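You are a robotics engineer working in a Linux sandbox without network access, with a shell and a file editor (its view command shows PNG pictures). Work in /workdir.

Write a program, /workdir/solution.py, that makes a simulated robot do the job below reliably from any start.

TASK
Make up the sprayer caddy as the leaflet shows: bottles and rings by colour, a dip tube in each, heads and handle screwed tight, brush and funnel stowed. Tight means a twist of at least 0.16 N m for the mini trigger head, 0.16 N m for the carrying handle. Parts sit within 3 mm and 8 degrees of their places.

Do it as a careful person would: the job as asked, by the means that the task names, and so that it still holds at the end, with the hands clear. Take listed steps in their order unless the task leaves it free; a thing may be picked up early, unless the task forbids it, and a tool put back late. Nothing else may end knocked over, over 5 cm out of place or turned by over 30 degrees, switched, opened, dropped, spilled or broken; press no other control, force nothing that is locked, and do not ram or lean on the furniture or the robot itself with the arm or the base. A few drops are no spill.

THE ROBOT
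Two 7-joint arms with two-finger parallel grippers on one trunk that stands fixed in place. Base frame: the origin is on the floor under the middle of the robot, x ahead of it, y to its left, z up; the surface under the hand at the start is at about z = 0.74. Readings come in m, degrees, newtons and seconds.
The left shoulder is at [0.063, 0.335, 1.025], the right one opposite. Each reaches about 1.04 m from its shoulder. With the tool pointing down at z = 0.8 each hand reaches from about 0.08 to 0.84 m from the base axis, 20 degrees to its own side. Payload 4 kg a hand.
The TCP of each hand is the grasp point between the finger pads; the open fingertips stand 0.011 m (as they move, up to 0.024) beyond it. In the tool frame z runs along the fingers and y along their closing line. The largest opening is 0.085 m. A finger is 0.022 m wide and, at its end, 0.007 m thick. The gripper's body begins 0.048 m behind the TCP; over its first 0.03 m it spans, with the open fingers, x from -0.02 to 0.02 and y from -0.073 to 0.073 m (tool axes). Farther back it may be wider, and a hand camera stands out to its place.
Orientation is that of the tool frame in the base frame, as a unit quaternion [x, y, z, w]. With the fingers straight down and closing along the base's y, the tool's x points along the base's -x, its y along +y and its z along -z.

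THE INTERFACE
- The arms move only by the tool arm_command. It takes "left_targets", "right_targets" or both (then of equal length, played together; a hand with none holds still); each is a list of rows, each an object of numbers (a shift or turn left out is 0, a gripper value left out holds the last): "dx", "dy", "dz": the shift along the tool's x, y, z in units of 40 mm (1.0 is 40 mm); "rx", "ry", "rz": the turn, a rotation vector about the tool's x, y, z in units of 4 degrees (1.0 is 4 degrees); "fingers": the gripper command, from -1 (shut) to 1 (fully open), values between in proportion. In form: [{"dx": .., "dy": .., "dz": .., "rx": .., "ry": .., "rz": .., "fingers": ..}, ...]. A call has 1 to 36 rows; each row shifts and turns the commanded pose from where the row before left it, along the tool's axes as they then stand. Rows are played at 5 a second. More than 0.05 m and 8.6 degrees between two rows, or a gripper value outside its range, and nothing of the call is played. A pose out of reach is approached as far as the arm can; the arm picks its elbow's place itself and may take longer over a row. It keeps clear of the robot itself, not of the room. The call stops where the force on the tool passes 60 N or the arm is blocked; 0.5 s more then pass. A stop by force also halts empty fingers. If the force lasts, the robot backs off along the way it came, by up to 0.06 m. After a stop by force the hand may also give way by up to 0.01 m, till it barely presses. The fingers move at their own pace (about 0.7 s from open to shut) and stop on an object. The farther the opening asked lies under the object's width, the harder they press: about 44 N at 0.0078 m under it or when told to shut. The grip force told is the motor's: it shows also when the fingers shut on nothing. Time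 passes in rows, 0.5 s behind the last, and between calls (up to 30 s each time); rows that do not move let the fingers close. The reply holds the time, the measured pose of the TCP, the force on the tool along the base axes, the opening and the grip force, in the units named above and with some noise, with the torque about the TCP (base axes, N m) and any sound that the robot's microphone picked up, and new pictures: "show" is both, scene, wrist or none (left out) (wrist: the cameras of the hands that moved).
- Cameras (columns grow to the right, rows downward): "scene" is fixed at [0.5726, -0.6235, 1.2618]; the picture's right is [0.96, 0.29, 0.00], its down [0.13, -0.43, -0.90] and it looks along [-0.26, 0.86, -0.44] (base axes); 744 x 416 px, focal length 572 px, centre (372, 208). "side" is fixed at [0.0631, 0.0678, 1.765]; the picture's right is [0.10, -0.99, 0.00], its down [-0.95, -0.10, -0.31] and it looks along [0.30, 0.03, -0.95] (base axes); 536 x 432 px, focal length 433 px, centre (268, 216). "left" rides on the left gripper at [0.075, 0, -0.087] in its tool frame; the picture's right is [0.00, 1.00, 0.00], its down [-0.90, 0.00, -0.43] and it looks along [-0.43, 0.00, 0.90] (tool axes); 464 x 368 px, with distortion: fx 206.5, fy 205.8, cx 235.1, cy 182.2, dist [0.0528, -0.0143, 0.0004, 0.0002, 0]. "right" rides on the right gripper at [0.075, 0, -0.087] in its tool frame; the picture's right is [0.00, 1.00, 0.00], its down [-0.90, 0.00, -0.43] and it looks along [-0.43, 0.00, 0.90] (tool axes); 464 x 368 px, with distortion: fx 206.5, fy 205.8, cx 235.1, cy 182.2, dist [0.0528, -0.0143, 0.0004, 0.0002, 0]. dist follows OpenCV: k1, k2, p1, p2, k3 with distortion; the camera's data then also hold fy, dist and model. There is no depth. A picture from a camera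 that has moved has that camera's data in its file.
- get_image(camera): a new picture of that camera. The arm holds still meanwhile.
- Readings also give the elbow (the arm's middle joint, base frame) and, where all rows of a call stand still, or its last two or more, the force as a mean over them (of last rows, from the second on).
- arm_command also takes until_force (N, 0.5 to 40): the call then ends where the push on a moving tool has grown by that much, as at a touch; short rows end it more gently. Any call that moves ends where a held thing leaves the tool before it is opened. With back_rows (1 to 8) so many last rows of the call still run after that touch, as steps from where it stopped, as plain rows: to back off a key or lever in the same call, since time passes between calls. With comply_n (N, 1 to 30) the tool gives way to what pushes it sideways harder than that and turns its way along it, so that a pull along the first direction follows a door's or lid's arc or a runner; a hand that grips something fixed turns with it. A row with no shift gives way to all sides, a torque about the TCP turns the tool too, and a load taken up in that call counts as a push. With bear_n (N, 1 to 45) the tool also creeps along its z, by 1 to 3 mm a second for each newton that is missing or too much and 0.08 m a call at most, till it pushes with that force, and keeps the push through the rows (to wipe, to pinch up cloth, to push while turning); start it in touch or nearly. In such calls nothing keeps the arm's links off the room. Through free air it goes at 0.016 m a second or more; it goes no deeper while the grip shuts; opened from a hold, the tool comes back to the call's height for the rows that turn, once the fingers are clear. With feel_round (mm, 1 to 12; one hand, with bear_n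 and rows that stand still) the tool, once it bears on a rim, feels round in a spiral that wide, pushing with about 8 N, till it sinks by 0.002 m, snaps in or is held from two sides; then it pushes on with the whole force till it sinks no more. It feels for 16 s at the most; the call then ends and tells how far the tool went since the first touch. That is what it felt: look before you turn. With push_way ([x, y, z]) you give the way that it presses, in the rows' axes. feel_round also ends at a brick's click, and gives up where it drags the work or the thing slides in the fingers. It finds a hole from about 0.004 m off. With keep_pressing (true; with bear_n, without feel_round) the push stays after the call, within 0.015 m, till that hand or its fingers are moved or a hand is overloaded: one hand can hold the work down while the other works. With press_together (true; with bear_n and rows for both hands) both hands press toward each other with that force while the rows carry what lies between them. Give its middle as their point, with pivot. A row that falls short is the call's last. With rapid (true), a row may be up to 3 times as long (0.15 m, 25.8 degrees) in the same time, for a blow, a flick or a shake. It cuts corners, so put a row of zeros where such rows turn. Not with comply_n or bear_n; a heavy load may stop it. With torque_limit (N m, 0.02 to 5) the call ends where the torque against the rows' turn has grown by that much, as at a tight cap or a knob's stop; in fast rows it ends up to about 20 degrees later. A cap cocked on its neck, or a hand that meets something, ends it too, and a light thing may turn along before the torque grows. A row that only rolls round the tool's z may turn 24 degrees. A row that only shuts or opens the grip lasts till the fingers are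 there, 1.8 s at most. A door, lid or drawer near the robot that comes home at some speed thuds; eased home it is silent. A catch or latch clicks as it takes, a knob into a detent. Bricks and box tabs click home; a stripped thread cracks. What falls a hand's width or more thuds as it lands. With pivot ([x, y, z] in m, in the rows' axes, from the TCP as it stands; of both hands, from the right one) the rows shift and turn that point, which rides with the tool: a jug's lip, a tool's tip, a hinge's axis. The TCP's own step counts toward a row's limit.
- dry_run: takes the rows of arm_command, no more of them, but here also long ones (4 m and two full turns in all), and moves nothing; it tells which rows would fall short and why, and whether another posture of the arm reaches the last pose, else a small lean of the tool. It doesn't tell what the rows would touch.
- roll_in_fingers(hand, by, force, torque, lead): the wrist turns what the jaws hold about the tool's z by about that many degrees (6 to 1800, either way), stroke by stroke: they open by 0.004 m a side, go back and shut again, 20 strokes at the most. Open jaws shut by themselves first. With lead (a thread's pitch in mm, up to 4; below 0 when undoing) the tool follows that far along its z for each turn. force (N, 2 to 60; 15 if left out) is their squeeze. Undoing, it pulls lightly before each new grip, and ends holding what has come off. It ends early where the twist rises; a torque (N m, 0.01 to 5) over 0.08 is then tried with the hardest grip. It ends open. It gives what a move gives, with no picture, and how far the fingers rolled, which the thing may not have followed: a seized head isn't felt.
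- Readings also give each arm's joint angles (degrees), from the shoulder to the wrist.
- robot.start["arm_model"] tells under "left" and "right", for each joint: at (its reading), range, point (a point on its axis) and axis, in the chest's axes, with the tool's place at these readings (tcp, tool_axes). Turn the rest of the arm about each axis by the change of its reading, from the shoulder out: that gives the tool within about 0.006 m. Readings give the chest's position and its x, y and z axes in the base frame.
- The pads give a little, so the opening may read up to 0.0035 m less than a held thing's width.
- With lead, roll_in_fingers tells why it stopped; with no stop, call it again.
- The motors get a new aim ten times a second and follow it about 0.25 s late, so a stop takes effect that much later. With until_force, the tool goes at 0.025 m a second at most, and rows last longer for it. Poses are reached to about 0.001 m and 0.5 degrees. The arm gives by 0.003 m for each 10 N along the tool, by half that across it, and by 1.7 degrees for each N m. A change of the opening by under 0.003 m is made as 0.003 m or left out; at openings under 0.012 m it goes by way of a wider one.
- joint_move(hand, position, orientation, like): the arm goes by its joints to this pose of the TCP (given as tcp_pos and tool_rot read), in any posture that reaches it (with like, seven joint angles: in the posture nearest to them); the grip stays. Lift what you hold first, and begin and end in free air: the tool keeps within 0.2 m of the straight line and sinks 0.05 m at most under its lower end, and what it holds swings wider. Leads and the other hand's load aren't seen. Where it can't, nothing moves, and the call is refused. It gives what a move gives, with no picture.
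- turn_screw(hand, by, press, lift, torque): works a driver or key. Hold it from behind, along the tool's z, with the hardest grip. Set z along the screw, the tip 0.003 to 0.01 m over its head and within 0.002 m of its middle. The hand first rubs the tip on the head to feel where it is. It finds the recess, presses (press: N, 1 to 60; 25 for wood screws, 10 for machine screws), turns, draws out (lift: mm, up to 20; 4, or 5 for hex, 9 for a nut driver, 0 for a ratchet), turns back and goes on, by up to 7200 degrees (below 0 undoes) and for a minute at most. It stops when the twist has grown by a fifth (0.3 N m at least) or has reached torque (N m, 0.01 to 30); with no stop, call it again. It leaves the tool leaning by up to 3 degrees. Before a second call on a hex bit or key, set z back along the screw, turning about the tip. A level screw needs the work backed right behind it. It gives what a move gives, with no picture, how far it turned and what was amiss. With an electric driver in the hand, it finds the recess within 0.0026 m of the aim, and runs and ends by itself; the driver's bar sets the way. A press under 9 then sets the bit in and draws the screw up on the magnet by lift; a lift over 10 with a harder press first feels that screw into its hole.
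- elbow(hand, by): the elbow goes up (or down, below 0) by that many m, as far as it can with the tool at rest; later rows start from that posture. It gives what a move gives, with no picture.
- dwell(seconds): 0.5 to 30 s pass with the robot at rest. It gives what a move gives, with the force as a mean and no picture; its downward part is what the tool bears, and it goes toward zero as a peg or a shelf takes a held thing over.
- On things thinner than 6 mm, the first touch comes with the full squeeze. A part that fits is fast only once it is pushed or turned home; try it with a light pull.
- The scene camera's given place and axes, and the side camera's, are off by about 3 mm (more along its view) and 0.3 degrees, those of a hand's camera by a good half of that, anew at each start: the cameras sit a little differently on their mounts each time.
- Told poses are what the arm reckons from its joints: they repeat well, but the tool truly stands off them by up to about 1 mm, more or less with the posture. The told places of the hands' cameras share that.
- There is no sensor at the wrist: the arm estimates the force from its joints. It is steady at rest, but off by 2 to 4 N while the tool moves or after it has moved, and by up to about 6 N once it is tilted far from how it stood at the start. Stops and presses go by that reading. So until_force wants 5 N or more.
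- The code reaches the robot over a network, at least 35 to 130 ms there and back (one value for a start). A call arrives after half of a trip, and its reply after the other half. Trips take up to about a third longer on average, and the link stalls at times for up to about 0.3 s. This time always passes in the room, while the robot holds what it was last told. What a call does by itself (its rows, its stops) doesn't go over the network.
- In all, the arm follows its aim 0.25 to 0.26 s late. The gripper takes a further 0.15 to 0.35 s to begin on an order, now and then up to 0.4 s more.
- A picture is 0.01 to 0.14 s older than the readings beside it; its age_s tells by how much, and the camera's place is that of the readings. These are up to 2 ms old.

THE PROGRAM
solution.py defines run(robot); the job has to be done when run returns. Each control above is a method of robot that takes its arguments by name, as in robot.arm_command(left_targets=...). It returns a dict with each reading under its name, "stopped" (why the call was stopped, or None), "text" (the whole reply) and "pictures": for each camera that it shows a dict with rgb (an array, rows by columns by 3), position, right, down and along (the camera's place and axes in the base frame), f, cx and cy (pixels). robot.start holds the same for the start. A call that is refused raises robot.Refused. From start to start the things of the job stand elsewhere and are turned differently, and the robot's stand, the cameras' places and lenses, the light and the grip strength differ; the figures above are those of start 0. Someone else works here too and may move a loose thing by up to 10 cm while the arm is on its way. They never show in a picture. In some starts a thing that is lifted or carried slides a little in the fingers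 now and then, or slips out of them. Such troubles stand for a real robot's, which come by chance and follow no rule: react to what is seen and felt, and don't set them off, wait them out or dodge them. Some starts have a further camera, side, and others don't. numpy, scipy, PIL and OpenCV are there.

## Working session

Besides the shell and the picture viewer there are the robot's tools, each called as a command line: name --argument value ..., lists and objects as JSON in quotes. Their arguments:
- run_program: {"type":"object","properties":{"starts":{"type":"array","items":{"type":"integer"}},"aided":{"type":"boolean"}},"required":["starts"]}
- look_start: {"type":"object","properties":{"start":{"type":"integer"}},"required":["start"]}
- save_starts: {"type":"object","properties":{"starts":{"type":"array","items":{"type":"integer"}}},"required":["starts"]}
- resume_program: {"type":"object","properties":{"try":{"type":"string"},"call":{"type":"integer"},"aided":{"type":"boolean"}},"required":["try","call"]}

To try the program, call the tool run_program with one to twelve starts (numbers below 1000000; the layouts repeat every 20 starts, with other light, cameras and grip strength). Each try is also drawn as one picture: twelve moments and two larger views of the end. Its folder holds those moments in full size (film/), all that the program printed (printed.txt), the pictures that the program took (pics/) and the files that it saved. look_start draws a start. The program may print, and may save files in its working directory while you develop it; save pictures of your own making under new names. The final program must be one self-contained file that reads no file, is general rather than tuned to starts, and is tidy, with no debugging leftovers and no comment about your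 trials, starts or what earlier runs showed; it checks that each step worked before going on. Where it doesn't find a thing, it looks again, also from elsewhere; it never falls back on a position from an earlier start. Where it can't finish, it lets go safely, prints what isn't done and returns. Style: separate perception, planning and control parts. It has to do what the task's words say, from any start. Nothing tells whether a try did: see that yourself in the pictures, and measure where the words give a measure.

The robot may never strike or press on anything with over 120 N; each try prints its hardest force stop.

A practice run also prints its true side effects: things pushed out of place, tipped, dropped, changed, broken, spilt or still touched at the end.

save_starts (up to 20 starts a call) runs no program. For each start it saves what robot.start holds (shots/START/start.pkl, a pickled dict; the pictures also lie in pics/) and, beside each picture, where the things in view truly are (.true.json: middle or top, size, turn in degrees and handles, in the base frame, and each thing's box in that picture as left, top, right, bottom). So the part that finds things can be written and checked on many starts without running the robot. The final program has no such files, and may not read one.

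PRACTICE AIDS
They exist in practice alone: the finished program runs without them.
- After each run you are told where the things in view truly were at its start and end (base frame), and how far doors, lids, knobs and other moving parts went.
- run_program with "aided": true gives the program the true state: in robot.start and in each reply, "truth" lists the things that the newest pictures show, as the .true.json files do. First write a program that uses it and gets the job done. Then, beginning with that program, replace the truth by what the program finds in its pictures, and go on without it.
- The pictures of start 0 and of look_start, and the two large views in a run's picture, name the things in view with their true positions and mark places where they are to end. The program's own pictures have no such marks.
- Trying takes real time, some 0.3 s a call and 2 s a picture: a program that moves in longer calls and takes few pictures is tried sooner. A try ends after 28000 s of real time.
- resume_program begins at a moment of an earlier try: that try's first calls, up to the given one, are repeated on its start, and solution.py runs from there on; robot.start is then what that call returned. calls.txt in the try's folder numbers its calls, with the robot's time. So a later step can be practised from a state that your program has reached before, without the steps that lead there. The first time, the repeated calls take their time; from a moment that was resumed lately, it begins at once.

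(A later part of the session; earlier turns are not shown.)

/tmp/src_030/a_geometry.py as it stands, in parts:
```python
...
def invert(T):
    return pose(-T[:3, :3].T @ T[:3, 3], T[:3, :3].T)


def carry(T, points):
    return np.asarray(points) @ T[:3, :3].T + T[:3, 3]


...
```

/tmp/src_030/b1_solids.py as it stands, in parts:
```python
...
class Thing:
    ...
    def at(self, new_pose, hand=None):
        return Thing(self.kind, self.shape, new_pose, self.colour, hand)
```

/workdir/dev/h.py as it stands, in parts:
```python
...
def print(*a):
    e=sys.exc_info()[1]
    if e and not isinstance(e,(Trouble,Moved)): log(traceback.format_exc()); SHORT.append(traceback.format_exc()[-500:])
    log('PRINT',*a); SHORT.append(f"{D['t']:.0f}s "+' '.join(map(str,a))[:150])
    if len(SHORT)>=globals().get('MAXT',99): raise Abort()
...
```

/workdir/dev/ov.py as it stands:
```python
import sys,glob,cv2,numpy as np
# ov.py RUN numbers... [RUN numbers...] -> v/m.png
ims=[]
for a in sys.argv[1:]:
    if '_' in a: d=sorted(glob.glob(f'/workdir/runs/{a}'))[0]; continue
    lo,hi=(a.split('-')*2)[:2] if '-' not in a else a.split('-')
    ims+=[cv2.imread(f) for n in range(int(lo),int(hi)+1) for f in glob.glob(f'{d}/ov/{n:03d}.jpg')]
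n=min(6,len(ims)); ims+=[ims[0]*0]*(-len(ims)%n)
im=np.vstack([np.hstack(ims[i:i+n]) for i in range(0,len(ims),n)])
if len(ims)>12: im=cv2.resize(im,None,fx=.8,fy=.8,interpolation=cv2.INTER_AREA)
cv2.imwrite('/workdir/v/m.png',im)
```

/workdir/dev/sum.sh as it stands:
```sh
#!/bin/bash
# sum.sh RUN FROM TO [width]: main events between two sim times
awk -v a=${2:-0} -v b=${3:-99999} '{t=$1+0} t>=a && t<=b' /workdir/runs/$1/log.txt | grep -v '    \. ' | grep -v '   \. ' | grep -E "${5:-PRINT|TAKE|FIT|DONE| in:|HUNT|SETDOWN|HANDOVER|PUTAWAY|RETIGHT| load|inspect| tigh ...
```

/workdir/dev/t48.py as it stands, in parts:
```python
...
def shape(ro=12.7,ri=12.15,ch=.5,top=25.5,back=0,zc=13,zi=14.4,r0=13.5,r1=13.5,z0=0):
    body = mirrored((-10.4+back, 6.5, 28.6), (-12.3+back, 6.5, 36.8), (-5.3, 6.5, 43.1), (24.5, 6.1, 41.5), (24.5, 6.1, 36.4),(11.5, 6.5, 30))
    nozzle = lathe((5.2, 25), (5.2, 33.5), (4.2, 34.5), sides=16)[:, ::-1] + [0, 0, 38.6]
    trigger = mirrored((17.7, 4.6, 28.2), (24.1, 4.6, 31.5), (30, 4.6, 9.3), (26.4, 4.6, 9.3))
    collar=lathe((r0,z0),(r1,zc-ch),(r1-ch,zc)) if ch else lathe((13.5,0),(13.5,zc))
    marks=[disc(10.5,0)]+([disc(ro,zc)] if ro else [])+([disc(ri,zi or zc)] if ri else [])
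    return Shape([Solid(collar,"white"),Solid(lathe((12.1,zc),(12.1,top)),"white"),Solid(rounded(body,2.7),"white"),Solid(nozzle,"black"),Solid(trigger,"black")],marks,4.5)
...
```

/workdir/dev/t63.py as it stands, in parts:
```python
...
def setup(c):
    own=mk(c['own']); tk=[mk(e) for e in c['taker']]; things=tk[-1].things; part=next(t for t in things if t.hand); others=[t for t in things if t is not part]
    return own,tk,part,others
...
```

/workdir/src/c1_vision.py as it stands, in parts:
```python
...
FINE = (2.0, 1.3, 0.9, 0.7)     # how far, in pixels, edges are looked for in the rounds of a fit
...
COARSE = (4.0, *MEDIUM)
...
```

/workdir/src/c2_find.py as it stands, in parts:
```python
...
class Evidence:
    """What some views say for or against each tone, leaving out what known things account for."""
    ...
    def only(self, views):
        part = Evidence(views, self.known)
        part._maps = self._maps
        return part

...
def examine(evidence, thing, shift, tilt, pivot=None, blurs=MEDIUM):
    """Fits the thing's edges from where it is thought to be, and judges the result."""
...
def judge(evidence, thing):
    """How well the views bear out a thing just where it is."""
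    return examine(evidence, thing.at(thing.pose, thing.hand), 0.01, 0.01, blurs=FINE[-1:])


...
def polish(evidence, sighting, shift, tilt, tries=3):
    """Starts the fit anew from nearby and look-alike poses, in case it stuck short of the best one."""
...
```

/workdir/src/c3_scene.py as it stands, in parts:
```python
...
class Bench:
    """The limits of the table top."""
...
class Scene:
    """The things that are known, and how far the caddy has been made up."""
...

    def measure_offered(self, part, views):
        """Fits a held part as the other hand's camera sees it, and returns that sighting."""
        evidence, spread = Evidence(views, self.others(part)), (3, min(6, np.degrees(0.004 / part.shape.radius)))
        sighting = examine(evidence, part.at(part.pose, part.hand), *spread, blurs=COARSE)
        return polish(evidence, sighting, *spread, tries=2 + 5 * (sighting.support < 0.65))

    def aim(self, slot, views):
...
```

```bash
cd /workdir; P="PRINT|TAKE|FIT|DONE| in:|SETDOWN|HANDOVER|PUTAWAY| load|offered| cross| aim| register"; dev/sum.sh 031_start35 600 745 175 "$P"; echo; dev/sum.sh 031_start35 830 966 175 "$P"; echo; dev/sum.sh 031_start44 310 358 175 "$P"; echo; awk '{t=$1+0} t>=350 && t<=371' runs/031_start37/log.txt | cut -c1-200; awk '{t=$1+0} t>=380 && t<=391' runs/031_start42/log.txt | cut -c1-200
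```

```text
616s c402 u73  load head m-0.30 s0.72 d[-0.2 -0.2 -0.7] r[ 0.5 -1.8 -0.3] [-38.4 -10.   16. ]  v99  px0.8 ov117
616s c402 u73 HANDOVER head left [ 0.515  -0.0381  1.0036] 0.32
632s c410 u74  offered head m-0.34 s0.67 d[-3.1 -0.6  1.6] r[-0.1  1.6 -7.3] v101 ov118
646s c418 u75  load head m-0.35 s0.71 d[ 6.7 -0.4 -0.8] r[ 0.4  9.1 -0.4] [ 6.7 -0.4 52.6]  v102  px5.2 ov119
646s c418 u75 FIT head at the green pocket left tilt 9 w18 at [0.4248 0.0542 0.895 ] cost 0.00 open 0.032 rise 0.025
651s c421 u75  aim [0.4236 0.053  0.842 ] d[1.6 0.9 0. ] r[0. 0. 0.] ov120
654s c426 u76  load head m-0.30 s0.74 d[ 6.5 -1.6 -2.4] r[ 1.  10.1 -0.6] [ 6.5 -1.6 51. ]  v104 SLID px2.5 ov121
654s c426 u77  register True m-0.08 s0.66 [-4.3  3.5 -1.1]
654s c426 u77  cross head True m-0.12 s0.62 90 d[-0.  -0.6 -0.5] r[-1.1 -0.1 -0.3] v104 v105 ov122
654s c426 u77  aim [0.4236 0.0529 0.842 ] d[1.7 1.1 0. ] r[0. 0. 0.] ov123
706s c468 u77  in: head False calls 42 d[ 1.4  0.3 27.7] r[ 0.3  0.1 -0.2] seat [0.4236 0.0529 0.842 ]
708s c469 u77 PRINT Trouble: the head at the green pocket does not go in.
710s c471 u77 FIT head at the green pocket left tilt 9 w18 at [0.4232 0.0536 0.8939] cost 0.03 open 0.032 rise 0.025
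712s c474 u78  aim [0.4246 0.0523 0.842 ] d[1.9 0.  0. ] r[0. 0. 0.] ov124
716s c479 u78  load head m-0.30 s0.74 d[-0.6  0.5  0.4] r[ 0.3 -0.3  1.1] [ 5.9 -1.1 51.4]  v108  px1.2 ov125
716s c479 u78  register True m-0.07 s0.67 [-3.4  3.3  0.3]
716s c479 u78  cross head True m-0.09 s0.67 89 d[-0.4 -1.1 -0.8] r[-2.2  0.8 -0.6] v108 v109 ov126
716s c479 u78  aim [0.4246 0.0524 0.842 ] d[1.9 0.6 0. ] r[0. 0. 0.] ov127
718s c483 u78  load head m-0.35 s0.73 d[ 1.   0.2 -0.3] r[ 0.1  2.1 -0.5] [ 5.8 -1.1 52.1]  v110  px0.9 ov128
718s c483 u79  register True m-0.07 s0.67 [-3.7  3.4  0. ]
718s c483 u79  cross head True m-0.05 s0.69 89 d[-0.2  0.1  0.1] r[ 0.2  0.3 -0.5] v110 v111 ov129
718s c483 u79  aim [0.4246 0.0525 0.842 ] d[1.9 0.5 0. ] r[0. 0. 0.] ov130
720s c487 u79  load head m-0.29 s0.76 d[-0.1  0.2  0.4] r[-0.1 -0.1 -0.4] [ 4.7 -1.1 52.7]  v112  px0.8 ov131
720s c487 u79  register True m-0.07 s0.67 [-3.6  3.   0.1]
720s c487 u79  cross head True m-0.08 s0.67 84 d[-0.1  0.5  0.4] r[ 0.5  0.2 -0.6] v112 v113 ov132
720s c487 u79  aim [0.4246 0.0524 0.842 ] d[2.  0.6 0. ] r[0. 0. 0.] ov133
743s c504 u79  in: head True calls 17 d[-0.6 -1.4  0.5] r[-0.2  0.5 -0.1] seat [0.4246 0.0524 0.842 ]

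856s c563 u83  load head m-0.29 s0.73 d[-0.2 -0.1  0.6] r[ 0.  -0.4  0.8] [-4.8 -0.1 18.2]  v118  px0.7 ov138
856s c563 u83 HANDOVER head left [ 0.5226 -0.0058  1.0081] 0.15
870s c573 u83  offered head m-0.03 s0.68 d[ 3.2  1.8 -4.7] r[-2.7  3.3  0.1] v120 ov139
885s c581 u84  load head m-0.01 s0.61 d[2.4 0.  0.3] r[0.6 2.5 0.2] [ 2.4  0.  53.7]  v121  px2.0 ov140
885s c581 u84 FIT head at the yellow pocket left tilt 3 w18 at [0.4217 0.1487 0.8957] cost 0.00 open 0.032 rise 0.025
889s c584 u84  aim [0.4233 0.1516 0.842 ] d[ 1.  -0.2  0. ] r[0. 0. 0.] ov141
892s c589 u85  load head m-0.25 s0.64 d[10.5 -2.2 -4.8] r[1.3 9.  0.3] [10.5 -2.2 48.6]  v123 SLID px4.7 ov142
892s c589 u86  register True m-0.08 s0.67 [-1.7  5.4  1.7]
892s c589 u86  cross head True m-0.20 s0.77 68 d[ 0.5 -1.8 -0.6] r[-1.8 -0.7 -0.3] v123 v124 ov143
892s c589 u86  aim [0.4232 0.1515 0.842 ] d[ 1. -0.  0.] r[0. 0. 0.] ov144
897s c593 u86  load head m-0.12 s0.67 d[ 0.4  0.  -0. ] r[0.4 0.4 0.3] [ 9.  -2.2 49.3]  v125  px0.5 ov145
897s c593 u87  register True m-0.08 s0.68 [-1.5  5.2  1.6]
897s c593 u87  cross head True m-0.10 s0.70 71 d[ 0.8 -1.3 -0.3] r[-1.6 -0.8  0.4] v125 v126 ov146
897s c593 u87  aim [0.4232 0.1515 0.842 ] d[0.9 0.1 0. ] r[0. 0. 0.] ov147
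946s c635 u87  in: head False calls 42 d[ 1.5 -0.6 29.5] r[-0.2  0.1 -0.3] seat [0.4232 0.1515 0.842 ]
947s c636 u87 PRINT Trouble: the head at the yellow pocket does not go in.
949s c638 u87 FIT head at the yellow pocket left tilt 6 w18 at [0.4224 0.1487 0.8923] cost 0.04 open 0.032 rise 0.025
951s c641 u87  aim [0.4241 0.1503 0.842 ] d[ 1.5 -1.3  0. ] r[0. 0. 0.] ov148
955s c646 u87  load head m-0.31 s0.63 d[ 1.2 -0.  -0. ] r[-0.1  2.   0.1] [ 8.8 -1.8 49.7]  v129  px1.0 ov149
955s c646 u88  register True m-0.08 s0.67 [-1.7  5.   1.6]
955s c646 u88  cross head True m-0.18 s0.62 65 d[-1.1 -7.2  0.3] r[-8.5  1.6  0.5] v129 v130 ov150
955s c646 u88  aim [0.4241 0.1503 0.842 ] d[ 1.3 -1.1  0. ] r[0. 0. 0.] ov151
957s c650 u88  load head m-0.23 s0.66 d[-0.4  0.   0.9] r[-0.   0.4 -0.5] [ 1.1 -0.9 51. ]  v131  px0.4 ov152
957s c650 u88  register True m-0.08 s0.67 [-1.9  4.6  1.2]
957s c650 u88  cross head True m-0.24 s0.75 62 d[-0.   0.4  1. ] r[ 0.2 -0.  -0.3] v131 v132 ov153
957s c650 u88  aim [0.4241 0.1502 0.842 ] d[ 1.3 -1.1  0. ] r[0. 0. 0.] ov154
964s c652 u88  in: head True calls 2 d[ 0.3  0.4 -0.3] r[ 0.2  0.1 -0.2] seat [0.4241 0.1502 0.842 ]

325s c195 u60  load green ring m0.61 s0.82 d[-0.1  0.1  0.2] r[-0.   0.6  0. ] [ 3.6  0.1 26.8]  v49  px0.2 ov59
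325s c195 u60 FIT ring at the green pocket left tilt 11 w32 at [0.6042 0.2205 0.8511] cost 0.11 open 0.046 rise 0.029
329s c198 u60  aim [0.6036 0.2211 0.824 ] d[-0.1 -0.2  0. ] r[0. 0. 0.] ov60
332s c203 u60  load green ring m0.51 s0.81 d[-0.   0.   0.2] r[-0.  1. -0.] [ 3.7  0.  26.9]  v51  px0.2 ov61
332s c203 u61  register True m-0.07 s0.66 [-1.6  3.2 -3.5]
332s c203 u61  cross green ring True m-0.18 s0.80 30 d[-0.   0.4 -0.5] r[-0.2 -0.1  0.1] v51 v52 ov62
332s c203 u61  aim [0.6037 0.2212 0.824 ] d[ 0.1 -0.2  0. ] r[0. 0. 0.] ov63
346s c212 u61  in: ring False calls 9 d[-0.2  0.7 18.7] r[-0.2  0.1 -0.1] seat [0.6037 0.2212 0.824 ]
348s c213 u61 PRINT Trouble: the ring at the green pocket does not go in.
350s c215 u61 FIT ring at the green pocket left tilt 11 w32 at [0.6031 0.2195 0.8515] cost 0.12 open 0.046 rise 0.029
352s c218 u61  aim [0.6027 0.2208 0.824 ] d[-0.9 -0.6  0. ] r[0. 0. 0.] ov64
356s c223 u62  load green ring m0.53 s0.80 d[-2.2 -0.1 -1. ] r[  0.5 -25.5   0.1] [ 1.5 -0.1 25.7]  v54 SLID px5.2 ov65
356s c223 u62  register True m-0.06 s0.67 [-4.3  3.5 -3.3]
356s c223 u62  cross green ring True m0.25 s0.81 44 d[ 0.   0.1 -0.1] r[ 0.1 -0.2 -0.2] v54 v55 ov66
356s c223 u62 PRINT Trouble: the green ring has tipped in the fingers.

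352s c224 u50    . arm_c l 6  [0.3512 0.3205 0.8919] F [0.4, -2.2, 0.1] Mz 0.12 w 0.0465 0.2 q [  9  11   9 127  -3  42 -26]
352s c224 u50     . off [ 0.8 -1.3  0.1]
354s c225 u50    . arm_c l 2  [0.35   0.3207 0.8919] F [0.3, -2.0, 0.1] Mz 0.14 w 0.0465 0.0 q [  9  11   9 128  -3  41 -26]
354s c225 u50     . off [-1.2  0.2  0. ]
354s c226 u50  recheck red ring True m0.71 s0.90 d[ 0.2 -0.1  0. ] r[-0.  -0.  -1.5]  v55 ov67
359s c227 u50    . arm_c l 12 {'until_force': 12.0} [0.4155 0.3571 0.8097] F [0.2, 0.1, -0.9] Mz 0.12 w 0.0465 0.1 q [  0  29   7 122  -7  30 -15]
359s c227 u50     . off [-1.4  0.3 -0.7]
360s c228 u50    . arm_c l 2  [0.4156 0.3571 0.81  ] F [0.2, 0.0, -0.8] Mz 0.11 w 0.0465 0.0 q [  0  29   7 122  -7  30 -15]
360s c229 u50  recheck red ring True m0.84 s0.90 d[ 0.1 -0.2  0. ] r[0.  0.  1.4]  v56 ov68
361s c230 u50    . arm_c l 1 {'until_force': 12.0} [0.4181 0.357  0.8111] F [0.3, 0.7, -0.5] Mz 0.11 w 0.0465 0.0 q [  1  29   8 122  -7  30 -16]
361s c230 u50     . off [1.1 0.4 0.7]
364s c231 u50    . arm_c l 10 {'until_force': 7.0} [0.4179 0.3569 0.7656] F [1.5, -0.5, 2.0] Mz 0.12 w 0.0465 0.0 q [  0  35   6 123  -9  22 -15]
365s c232 u50    . arm_c l 1  [0.4178 0.3569 0.7656] F [1.5, -0.5, 2.0] Mz 0.12 w 0.0244 0.1 q [  0  35   6 123  -9  22 -15]
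366s c233 u50    . arm_c l 1  [0.4178 0.3569 0.7656] F [1.5, -0.5, 2.0] Mz 0.09 w 0.0465 0.1 q [  0  35   6 123  -9  22 -15]
369s c234 u50    . arm_c l 5 {'until_force': 12.0} [0.4185 0.3576 0.8105] F [1.0, -1.7, 1.1] Mz -0.06 w 0.0465 0.1 q [  1  29   8 122  -7  30 -16]
369s c234 u50 PRINT Trouble: the left hand did not get hold of the red ring.
370s c235 u50    . arm_c l 2  [0.4183 0.3576 0.8102] F [1.1, -1.7, 1.1] Mz -0.06 w 0.0465 0.0 q [  1  29   8 122  -7  30 -16]
371s c236 u50    . arm_c r 2  [ 0.5601 -0.3448  1.42  ] F [-1.5, -0.1, 0.6] Mz 0.02 w 0.0851 0.1 q [ 9  0 12 57 -3 74  3]
380s c226 u57    . arm_c l 13 {'until_force': 12.0} [0.3762 0.3525 0.8117] F [-0.7, -0.5, -1.1] Mz -0.05 w 0.0456 0.0 q [  5  30  12 120  -9  41  11]
382s c227 u57    . arm_c l 2  [0.3761 0.3525 0.812 ] F [-0.7, -0.6, -1.0] Mz -0.02 w 0.0456 0.1 q [  5  30  12 120  -9  41  11]
382s c228 u57  recheck red ring True m0.84 s0.80 d[-0.   0.1  0. ] r[ 0.  -0.   0.1]  v55 ov67
382s c229 u57    . arm_c l 1 {'until_force': 12.0} [0.3773 0.3513 0.8118] F [-0.5, 0.1, -1.3] Mz 0.14 w 0.0456 0.1 q [  5  30  12 120  -9  41  11]
385s c230 u57    . arm_c l 10 {'until_force': 7.0} [0.3685 0.3519 0.7672] F [0.9, -0.2, -1.4] Mz 0.12 w 0.0456 0.1 q [  4  36  12 123 -12  32  14]
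386s c231 u57    . arm_c l 1  [0.3684 0.3519 0.7674] F [0.9, 0.0, -1.3] Mz 0.14 w 0.0236 0.0 q [  4  36  12 123 -12  32  14]
388s c232 u57    . arm_c l 1  [0.3684 0.3519 0.7674] F [0.9, -0.1, -1.1] Mz 0.13 w 0.0456 0.1 q [  4  36  12 123 -12  32  14]
390s c233 u57    . arm_c l 5 {'until_force': 12.0} [0.3759 0.3522 0.8121] F [-1.0, 0.3, -2.5] Mz 0.09 w 0.0456 0.0 q [  6  30  14 120  -9  41  12]
390s c233 u57 PRINT Trouble: the left hand did not get hold of the red ring.
391s c234 u57    . arm_c l 2  [0.3758 0.3524 0.812 ] F [-0.7, 0.4, -2.3] Mz 0.12 w 0.0456 0.0 q [  6  30  14 120  -9  41  12]
```

```bash
cd /workdir; awk '{t=$1+0} t>=651 && t<=672' runs/031_start35/log.txt | grep "  \. " | cut -c1-220; echo; awk '{t=$1+0} t>=720 && t<=730' runs/031_start35/log.txt | grep "  \. " | cut -c1-220; echo;  awk '{t=$1+0} t>=897 && t<=910' runs/031_start35/log.txt | grep "  \. " | cut -c1-220; grep -A4 "did not get hold of the red ring" runs/031_start{37,42}/log.txt >/dev/null; dev/sum.sh 031_start37 369 410; dev/sum.sh 031_start42 390 430;  python3 dev/ov.py 031_start35 119-133 140-154
```

```text
651s c420 u75    . arm_c l 2  [ 0.4481 -0.0325  0.9607] F [-0.1, 0.0, 1.5] Mz -0.06 w 0.018 18.1 q [  44   29    6   85   -9   59 -139]
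652s c422 u75    . arm_c l 3  [0.423  0.0544 0.9398] F [-2.3, 0.7, 0.2] Mz 0.06 w 0.018 17.4 q [  37   21    6  102  -10   50 -130]
653s c423 u75    . arm_c l 2 {'until_force': 12.0} [0.4234 0.0546 0.9212] F [-1.4, 0.4, 2.3] Mz 0.2 w 0.018 17.6 q [  37   23    5  103  -11   48 -130]
654s c424 u75    . arm_c l 2  [0.4235 0.0546 0.9216] F [-1.4, 0.3, 2.3] Mz 0.2 w 0.018 18.0 q [  37   23    5  103  -11   48 -130]
657s c427 u77    . arm_c l 1 {'until_force': 12.0} [0.4234 0.0554 0.9163] F [-1.8, -0.2, 0.1] Mz 0.2 w 0.018 17.3 q [  38   23    6  104  -10   46 -130]
661s c428 u77    . arm_c l 22 {'until_force': 7.0} [0.4247 0.0548 0.8997] F [-1.4, 0.9, 1.5] Mz 0.0 w 0.018 17.7 q [  37   25    5  106  -11   43 -129] stopped in row 16 (left hand): the force on the tool changed by as m
661s c428 u77     . off [ 0.9 -0.4 13.8]
662s c429 u77    . arm_c l 1  [0.4236 0.0549 0.9011] F [-0.5, 0.1, 0.5] Mz 0.09 w 0.018 17.8 q [  37   24    5  106  -11   43 -129]
662s c429 u77     . off [-1.1  0.1 -0.6]
663s c430 u77    . arm_c l 1 {'until_force': 12.0} [0.4232 0.0562 0.9018] F [-1.2, 1.5, 2.1] Mz 0.08 w 0.018 17.6 q [  37   24    5  106  -11   44 -129]
665s c431 u77    . arm_c l 14 {'until_force': 7.0} [0.4241 0.0557 0.8996] F [-1.9, 0.5, 2.0] Mz 0.16 w 0.018 17.7 q [  37   24    6  106  -11   42 -129] stopped in row 8 (left hand): the force on the tool changed by as m
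665s c431 u77     . off [ 0.5 -0.3 13.7]
666s c432 u77    . arm_c l 1  [0.4232 0.0561 0.9011] F [-1.0, 1.2, 0.3] Mz 0.08 w 0.018 17.7 q [  37   24    6  106  -11   42 -129]
666s c433 u77    . arm_c l 1 {'until_force': 12.0} [0.4234 0.0549 0.9022] F [-0.3, 0.7, 0.1] Mz -0.06 w 0.018 18.2 q [  38   24    6  105  -11   44 -130]
668s c434 u77    . arm_c l 14 {'until_force': 7.0} [0.4242 0.0544 0.8997] F [-2.4, 2.0, 3.2] Mz 0.03 w 0.018 17.7 q [  38   24    6  106  -11   43 -130] stopped in row 6 (left hand): the force on the tool changed by as m
668s c434 u77     . off [ 0.2 -0.  13.8]
669s c435 u77    . arm_c l 1  [0.4239 0.0544 0.9019] F [-2.2, 1.5, 2.2] Mz -0.05 w 0.018 18.1 q [  38   24    6  106  -11   44 -130]
670s c436 u77    . arm_c l 1 {'until_force': 12.0} [0.4233 0.0559 0.9019] F [-2.2, 1.0, 1.4] Mz 0.02 w 0.018 17.6 q [  38   24    6  106  -11   43 -130]
672s c437 u77    . arm_c l 14 {'until_force': 7.0} [0.4235 0.0549 0.8997] F [-2.5, 0.3, 0.5] Mz 0.01 w 0.018 17.2 q [  37   24    6  106  -12   43 -129] stopped in row 8 (left hand): the force on the tool changed by as m
672s c437 u77     . off [ 0.5 -0.5 13.8]
672s c438 u77    . arm_c l 1  [0.4229 0.0555 0.9017] F [-2.5, 1.5, -1.3] Mz -0.09 w 0.018 17.3 q [  37   24    6  106  -11   43 -129]

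720s c485 u79    . arm_c l 2  [0.4253 0.0558 0.9196] F [-1.6, 0.6, -0.6] Mz 0.16 w 0.018 18.2 q [  31   24    0  101  -11   50 -101]
722s c488 u79    . arm_c l 1 {'until_force': 12.0} [0.4245 0.0543 0.916 ] F [0.2, 1.4, 0.3] Mz 0.08 w 0.018 17.4 q [  33   25    1  101   -9   50 -103]
725s c489 u79    . arm_c l 22 {'until_force': 7.0} [0.4252 0.0543 0.9001] F [-2.3, 2.1, 0.0] Mz 0.07 w 0.018 17.6 q [  33   26    1  102  -10   48 -102] stopped in row 15 (left hand): the force on the tool changed by as 
725s c489 u79     . off [ 0.4 -0.2 13.6]
726s c490 u79    . arm_c l 1  [0.4253 0.0544 0.9022] F [0.1, 0.4, 1.2] Mz 0.01 w 0.018 18.0 q [  33   26    1  102  -10   48 -102]
727s c491 u79    . arm_c l 1 {'until_force': 12.0} [0.423  0.0549 0.9018] F [-1.1, 0.4, 0.4] Mz 0.1 w 0.018 17.6 q [  33   26    1  102  -10   48 -102]
728s c492 u79    . arm_c l 14 {'until_force': 7.0} [0.4236 0.0546 0.9012] F [-0.7, 0.0, 1.3] Mz 0.12 w 0.018 17.6 q [  33   26    1  102   -9   48 -102] stopped in row 5 (left hand): the force on the tool changed by as m
728s c492 u79     . off [ 0.3 -0.2 14.7]
729s c493 u79    . arm_c l 1  [0.4238 0.0549 0.9036] F [-0.7, -1.7, -0.1] Mz 0.02 w 0.018 17.4 q [  33   26    1  102   -9   48 -102]
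730s c494 u79    . arm_c l 1 {'until_force': 12.0} [0.4259 0.0544 0.9035] F [-2.3, -0.1, -0.8] Mz 0.08 w 0.018 17.8 q [  33   26    1  102   -9   49 -102]

897s c591 u86    . arm_c l 2  [0.4253 0.1492 0.9168] F [-1.9, 1.3, -1.1] Mz 0.25 w 0.018 20.1 q [  35   19   17  111  -14   47 -116]
898s c594 u87    . arm_c l 1 {'until_force': 12.0} [0.4245 0.1491 0.9147] F [-1.5, 0.0, -0.7] Mz 0.22 w 0.018 19.3 q [  36   19   17  111  -13   47 -117]
902s c595 u87    . arm_c l 22 {'until_force': 7.0} [0.4251 0.1492 0.9   ] F [-1.1, 0.3, 1.3] Mz 0.12 w 0.018 19.7 q [  36   21   16  112  -14   45 -116] stopped in row 14 (left hand): the force on the tool changed by as 
902s c595 u87     . off [ 0.4 -0.  15.7]
902s c596 u87    . arm_c l 1  [0.4251 0.1493 0.9019] F [-2.3, -0.6, 0.0] Mz 0.04 w 0.018 19.8 q [  36   21   17  111  -14   45 -116]
903s c597 u87    . arm_c l 1 {'until_force': 12.0} [0.4242 0.1492 0.9018] F [-1.4, 0.4, -0.1] Mz 0.01 w 0.018 19.5 q [  36   21   17  112  -14   45 -116]
905s c598 u87    . arm_c l 15 {'until_force': 7.0} [0.4249 0.15   0.8997] F [-1.2, 0.9, -0.3] Mz 0.05 w 0.018 19.3 q [  36   21   16  112  -14   45 -116] stopped in row 6 (left hand): the force on the tool changed by as 
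905s c598 u87     . off [ 0.4  0.  15.4]
906s c599 u87    . arm_c l 1  [0.4248 0.1501 0.902 ] F [-1.6, 0.3, 0.3] Mz -0.03 w 0.018 19.4 q [  36   21   17  112  -14   45 -116]
906s c600 u87    . arm_c l 1 {'until_force': 12.0} [0.425  0.1484 0.9015] F [-1.1, -0.7, 0.5] Mz 0.04 w 0.018 19.3 q [  36   21   17  112  -14   44 -117]
908s c601 u87    . arm_c l 15 {'until_force': 7.0} [0.425  0.1486 0.8999] F [-1.4, 0.7, 1.4] Mz -0.01 w 0.018 19.3 q [  36   21   17  112  -14   44 -116] stopped in row 7 (left hand): the force on the tool changed by as 
908s c601 u87     . off [ 0.1  0.1 15.6]
909s c602 u87    . arm_c l 1  [0.4239 0.1488 0.9018] F [-0.9, -0.2, -1.2] Mz -0.12 w 0.018 19.8 q [  36   20   17  112  -14   44 -117]
910s c603 u87    . arm_c l 1 {'until_force': 12.0} [0.424  0.149  0.9018] F [-2.1, -1.0, 1.5] Mz -0.16 w 0.018 19.3 q [  36   21   17  112  -14   45 -116]
369s c234 u50 PRINT Trouble: the left hand did not get hold of the red ring.
381s c246 u50  recheck red ring False m-0.90 s0.00 d[0. 0. 0.] r[0. 0. 0.]  v59 ov69
381s c246 u50  recheck red ring False m-0.90 s0.00 d[0. 0. 0.] r[0. 0. 0.]  v59 ov70
389s c256 u50 search red ring m0.81 s0.90 True [0.5114 0.3545 0.7441] tilt 0  ov71
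389s c256 u50 HUNT ring red 0
389s c256 u51 TAKE blue ring left tilt 0 w32 at [0.4048 0.1067 0.7654] cost 0.00 open 0.046 rise 0.016 0.0015
390s c233 u57 PRINT Trouble: the left hand did not get hold of the red ring.
404s c245 u57  recheck red ring False m-0.90 s0.01 d[0. 0. 0.] r[0. 0. 0.]  v58 ov68
404s c245 u57  recheck red ring False m-0.90 s0.01 d[0. 0. 0.] r[0. 0. 0.]  v58 ov69
412s c255 u57 search red ring m0.88 s0.78 True [0.3844 0.4197 0.745 ] tilt 0  ov70
412s c255 u57 HUNT ring red 0
412s c255 u58 TAKE blue ring left tilt 0 w32 at [0.3907 0.1247 0.7654] cost 0.08 open 0.046 rise 0.016 0.0015
```

View /workdir/v/m.png

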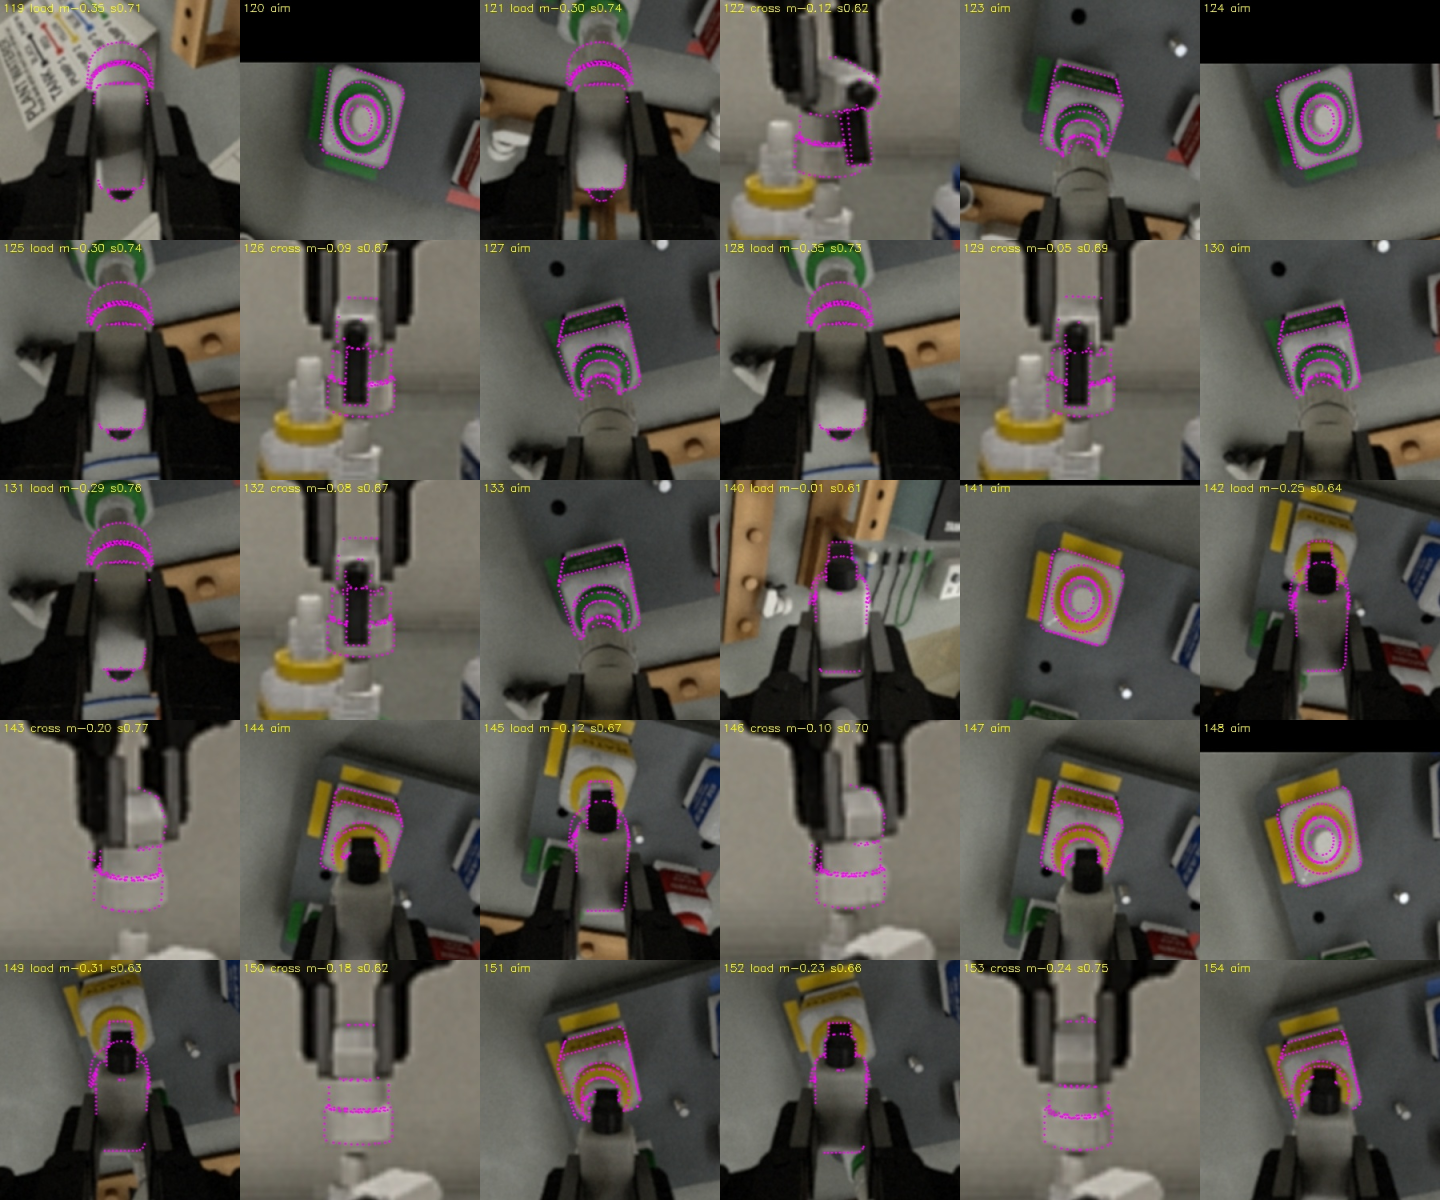

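```bash
cd /workdir; cp -r src /tmp/src_031; python3 - <<'E'
import re
def sub(f,a,b,n=1):
    s=open('src/'+f).read(); assert s.count(a)==n,(f,a,s.count(a)); open('src/'+f,'w').write(s.replace(a,b))
sub('c3_scene.py','''    def measure_offered(self, part, views):
        """Fits a held part as the other hand's camera sees it, and returns that sighting."""
        evidence, spread = Evidence(views, self.others(part)), (3, min(6, np.degrees(0.004 / part.shape.radius)))
        sighting = examine(evidence, part.at(part.pose, part.hand), *spread, blurs=COARSE)
        return polish(evidence, sighting, *spread, tries=2 + 5 * (sighting.support < 0.65))
''','''    def measure_offered(self, part, views, own):
        """Fits a held part as the other hand's camera sees it, and returns that sighting.

        That camera looks at a head's top and cannot tell its height, so there the holding hand's own view has a say.
        """
        is_head = part.kind == "head"
        evidence, spread = Evidence(views + [own] * is_head, self.others(part)), (3, min(6, np.degrees(0.004 / part.shape.radius)))
        sighting = examine(evidence, part.at(part.pose, part.hand), *spread, blurs=COARSE)
        sighting = polish(evidence, sighting, *spread, tries=2 + 5 * (sighting.support < 0.65))
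        return examine(evidence.only(views), sighting.thing, 0.7, 1, blurs=FINE) if is_head else sighting
''')
E
cat > dev/t68.py <<'E'
from t63 import *
R=[]
for n,c in enumerate(C):
    own,tk,part,others=setup(c)
    if not tk or part.kind!='head': continue
    sc=Scene(Bench(.5)); sc.things=others+[part]
    s=sc.measure_offered(part,tk,own); loc=invert(part.pose)@s.thing.pose
    d=carry(loc,[0,0,.035])-[0,0,.035]
    R.append((s.support,s.credible,*(d*1e3),judge(Evidence([own],others),s.thing).support))
    if not s.credible or np.abs(d).max()>.0035: print(n,c['run'],np.round(R[-1],2))
R=np.array(R,float); print(np.percentile(R,[0,5,25,50,75,95,100],axis=0).round(2))
E
python3 dev/t68.py
```

```text
60 030_start34 [ 0.68  1.    0.78 -3.86  1.92  0.38]
63 030_start35 [ 0.7   1.   -4.02 -0.55 -1.06  0.37]
[[ 0.55  1.   -4.02 -3.86 -3.21  0.24]
 [ 0.59  1.   -2.22 -1.72 -1.92  0.32]
 [ 0.65  1.   -0.91 -0.64 -0.79  0.42]
 [ 0.69  1.   -0.24 -0.02 -0.27  0.48]
 [ 0.72  1.    0.38  0.65  0.47  0.56]
 [ 0.76  1.    1.24  2.5   1.49  0.65]
 [ 0.79  1.    2.5   2.67  2.36  0.73]]
```

```bash
cd /workdir; sed -n 60,180p src/b1_solids.py; sed -n 1,20p src/b2_parts.py; sed -n 80,148p src/b2_parts.py
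```

```text
        triangles = self.hull.points[self.hull.simplices]
        areas = np.linalg.norm(np.cross(*(triangles[:, 1:] - triangles[:, :1]).transpose(1, 0, 2)), axis=1) / 2
        count = max(12, int(areas.sum() / spacing ** 2))
        random = np.random.default_rng(0)
        faces = random.choice(len(areas), 12 * count, p=areas / areas.sum())
        points = np.einsum("nk,nkj->nj", random.dirichlet(np.ones(3), len(faces)), triangles[faces])
        chosen, nearest = [], np.ones(len(points))
        for _ in range(count):
            chosen.append(np.argmax(nearest))
            nearest = np.minimum(nearest, np.linalg.norm(points - points[chosen[-1]], axis=1))
        return points[chosen], self.hull.equations[faces[chosen], :3], np.full(count, areas.sum() / count)


class Shape:
    """Solids in one frame. Marks are skins and openings that are seen but do not count as matter."""

    SIGHTS = spread_directions(160)

    def __init__(self, solids, marks=(), spacing=5.0):
        self.solids, self.faces, self.spacing = list(solids), list(solids) + list(marks), spacing * MM
        self.corners = np.vstack([solid.corners for solid in self.solids])
        self.low, self.high = self.corners.min(axis=0), self.corners.max(axis=0)
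        self.centre = (self.low + self.high) / 2
        self.radius = np.linalg.norm(self.corners - self.centre, axis=1).max()
        self.planes = np.vstack([solid.planes for solid in self.solids])
        self.firsts = np.cumsum([0] + [len(solid.planes) for solid in self.solids[:-1]])

    def distance(self, points):
        """A lower bound of the distance to the shape; negative inside."""
        heights = points @ self.planes[:, :3].T + self.planes[:, 3]
        return np.maximum.reduceat(heights, self.firsts, axis=1).min(axis=1)

    def hides(self, eyes, points, slack=0.35 * MM):
        """Whether the shape, made thinner by the slack, lies between the eyes and the points."""
        at_point = points @ self.planes[:, :3].T + self.planes[:, 3] + slack
        at_eye = np.atleast_2d(eyes) @ self.planes[:, :3].T + self.planes[:, 3] + slack
        with np.errstate(divide="ignore", invalid="ignore"):
            crossing = at_eye / (at_eye - at_point)
        enter = np.where(at_eye > 0, np.where(at_point > 0, 2.0, crossing), 0.0)
        leave = np.where((at_eye <= 0) & (at_point > 0), crossing, 1.0)
        return (np.maximum.reduceat(enter, self.firsts, axis=1)
                < np.minimum.reduceat(leave, self.firsts, axis=1)).any(axis=1)

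    @cached_property
    def edges(self):
        """All edges, the face that each belongs to and whether it is a sharp one."""
        lists = [face.edges() for face in self.faces]
        edges = np.vstack(lists)
        owners = np.repeat(np.arange(len(lists)), [len(rows) for rows in lists])
        return edges, owners, angle_between(edges[:, 2], edges[:, 3]) > 55

    @cached_property
    def skin(self):
        """For each tone: points, and the area that each shows to each direction of sight.

        Points with a negative area lie just outside the outline, where the tone should have ended.
        """
        surfaces = {}
        for face in self.faces:
            points, normals, areas = face.scatter(self.spacing)
            keep = np.full(len(points), face.tone is not None)
            for other in self.faces:
                if other is not face:
                    keep &= (points @ other.planes[:, :3].T + other.planes[:, 3]).max(axis=1) > 1e-6
            if keep.any():
                surfaces.setdefault(face.tone, []).append(np.c_[points, normals, areas][keep])
        skin = {}
        for tone, rows in surfaces.items():
            rows = np.vstack(rows)
            count = min(len(rows), int(20 + 100 / len(surfaces)))
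            rows = rows[np.searchsorted(np.cumsum(rows[:, 6]), (np.arange(count) + 0.5) * rows[:, 6].sum() / count)]
            points, normals = rows[:, :3], rows[:, 3:6]
            shown = np.array([np.maximum(normals @ sight, 0) * ~self.hides(points + sight, points) for sight in self.SIGHTS])
            halo = points[::2] + normals[::2] * (1.5 * MM + 0.08 * self.radius)
            beside = np.array([~self.hides(halo + sight, halo - sight, -1 * MM) for sight in self.SIGHTS])
            beside = beside * (shown.sum(axis=1) / (beside.sum(axis=1) + 3))[:, None]
            used = beside.any(axis=0) & (tone not in ("pale", "milky"))
            skin[tone] = np.vstack([points, halo[used]]), np.hstack([shown, -beside[:, used]]) / shown.sum(axis=1).max()
        return skin

    @cached_property
    def probes(self):
        """Points along the edges, dense enough to stand for the shape when it is checked against others."""
        edges = np.vstack([solid.edges() for solid in self.solids])
        points = np.vstack([np.linspace(start, end, 2 + int(np.linalg.norm(end - start) / (4 * MM)))
                            for start, end in edges[:, :2]])
        points = np.vstack([self.corners, points[self.distance(points) > -0.2 * MM]])
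        return points[np.unique(np.round(points / (2.5 * MM)), axis=0, return_index=True)[1]]

    def nearest(self, points, limit):
        """The distance to the nearest of the points, or the limit if that is less."""
        reach = max(limit, 0)
        points = points[np.all((points > self.low - reach) & (points < self.high + reach), axis=1)]
        return min(limit, self.distance(points).min()) if len(points) else limit


@dataclass(eq=False)
class Thing:
    """A shape at a pose: in the base frame or, while a hand holds it, in that hand's tool frame."""
    kind: str
    shape: Shape
    pose: np.ndarray
    colour: str = None
    hand: str = None

    @property
    def centre(self):
        return carry(self.pose, self.shape.centre)

    @property
    def lowest(self):
        return carry(self.pose, self.shape.corners)[:, 2].min()

    @property
    def name(self):
        return f"{self.colour} {self.kind}" if self.colour else self.kind

    def at(self, new_pose, hand=None):
        return Thing(self.kind, self.shape, new_pose, self.colour, hand)


POCKETS = dict(green=(50, -50), yellow=(-50, -50), red=(50, 50), blue=(-50, 50))     # in the caddy, mm
BRUSH_HOLE, FUNNEL_HOLE = (0, 66), (0, -64)
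PEGS = (-94.5, -31.5, 31.5, 94.5)                                                     # along the peg board, mm
RACK_PLACES = dict(funnel=[(0, 0, 8)], brush=[(50, 0, 8)], tube=[(x, 0, 10) for x in (90, 126, 162, 198)])


def disc(radius, height, tone=None, at=(0, 0)):
    return Solid(lathe((radius, height - 0.1), (radius, height + 0.1)) + [*at, 0], tone)


def caddy_shape(_):
    top = (34.8, 35.0)
    marks = [disc(6.4, 34.9, "dark", BRUSH_HOLE), disc(5, 34.9, "dark", FUNNEL_HOLE)]
    for colour, (x, y) in POCKETS.items():
        marks += [Solid(box((x - 21.7, x + 21.7), (y - 21.7, y + 21.7), top), "dark"),
                  Solid(box(np.sign(x) * np.array([75, 84.1]), (y - 20, y + 20), top), colour),
                  Solid(box((x - 20, x + 20), np.sign(y) * np.array([75, 84.1]), top), colour)]
    return Shape([Solid(slab(88, 88, 12, 0, 34.9)), Solid(lathe((3.8, 35), (3.8, 53.5), sides=12))], marks, 9)


    """The middle of the lower edge is at the origin; the card leans back along x."""
    def patch(corners, proud, tone):
        flat = np.array([(depth, across, up) for across, up in corners for depth in (-proud, 2)], float)
        return Solid(flat @ turn(Y, 27).T + [0, 0, 2], tone)

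    prints = [[(-94, 12), (-163, 12), (-163, 81), (-94, 81)], [(39, 28), (18, 84), (-8, 86), (-33, 50), (-12, 12)],
              [(169, 205), (143, 244), (88, 231), (114, 186)]]
    return Shape([patch(itertools.product((-200, 200), (0, 298)), 0, "pale")],
                 [patch(corners, 0.2, "print") for corners in prints], 20)


def neighbours_shape(_):
    """Room that is left to the next work place, in the rack's frame."""
    return Shape([Solid(box((60, 450), (-300, -70), (0, 125))), Solid(box((330, 600), (-500, -170), (0, 300)))])


def unseen_shape(_):
    """Room that is kept clear of until the table has been looked at."""
    return Shape([Solid(box((200, 700), (-500, 700), (0, 125))), Solid(box((700, 1000), (-500, 700), (0, 300)))])


@dataclass(frozen=True)
class Kind:
    build: callable
    turns: int          # how many turns about its z axis leave it looking the same; 0 for a round thing
    ups: tuple          # its own directions that point up in the ways it comes to rest
    steady: int = 1     # how many of these, from the first on, are fit for setting it down


KINDS = dict(
    unseen=Kind(unseen_shape, 1, (Z,)),
    neighbours=Kind(neighbours_shape, 1, (Z,)),
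    caddy=Kind(caddy_shape, 1, (Z,)),
    rack=Kind(rack_shape, 1, (Z,)),
    board=Kind(board_shape, 2, (Z,)),
    leaflet=Kind(leaflet_shape, 1, (Z,)),
    bottle=Kind(bottle_shape, 4, (Z, X), 2),
    ring=Kind(ring_shape, 0, (Z,)),
    tube=Kind(tube_shape, 0, (unit([1, 0, 0.07]),)),
    brush=Kind(brush_shape, 0, (unit([1, 0, 0.025]), Z, -Z)),
    funnel=Kind(funnel_shape, 0, (unit([1, 0, 0.32]), -Z, Z, unit([1, 0, 0.8]), unit([1, 0, 2])), 2),
    handle=Kind(handle_shape, 2, (Z, unit([0, 1, -0.08])), 2),
    head=Kind(head_shape, 1, (Z, unit([0, 1, -0.1]), unit([0, -1, -0.1]), *spread_directions(28)), 3))


@lru_cache(maxsize=None)
def shape_of(kind, colour=None):
    return KINDS[kind].build(colour)


def make(kind, place, colour=None):
    return Thing(kind, shape_of(kind, colour), place, colour)


@lru_cache(maxsize=1)
def made_up_shape(parts):
    """The caddy with parts in it, each given by its kind, colour, place and spin. Only the colour codes keep their tones."""
    solids, marks = [], []
    for kind, colour, place, spin in (("caddy", None, (0, 0, 0), 0), *parts):
        shape = shape_of(kind, colour)
        for face in shape.faces:
            corners = carry(pose(place, turn(Z, spin)), face.corners) / MM
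            (solids if face in shape.solids else marks).append(Solid(corners, face.tone if colour or kind == "caddy" else None))
    return Shape(solids, marks, 9)


@dataclass(frozen=True)
class Fit:
    """How a kind of part goes into its place."""
```

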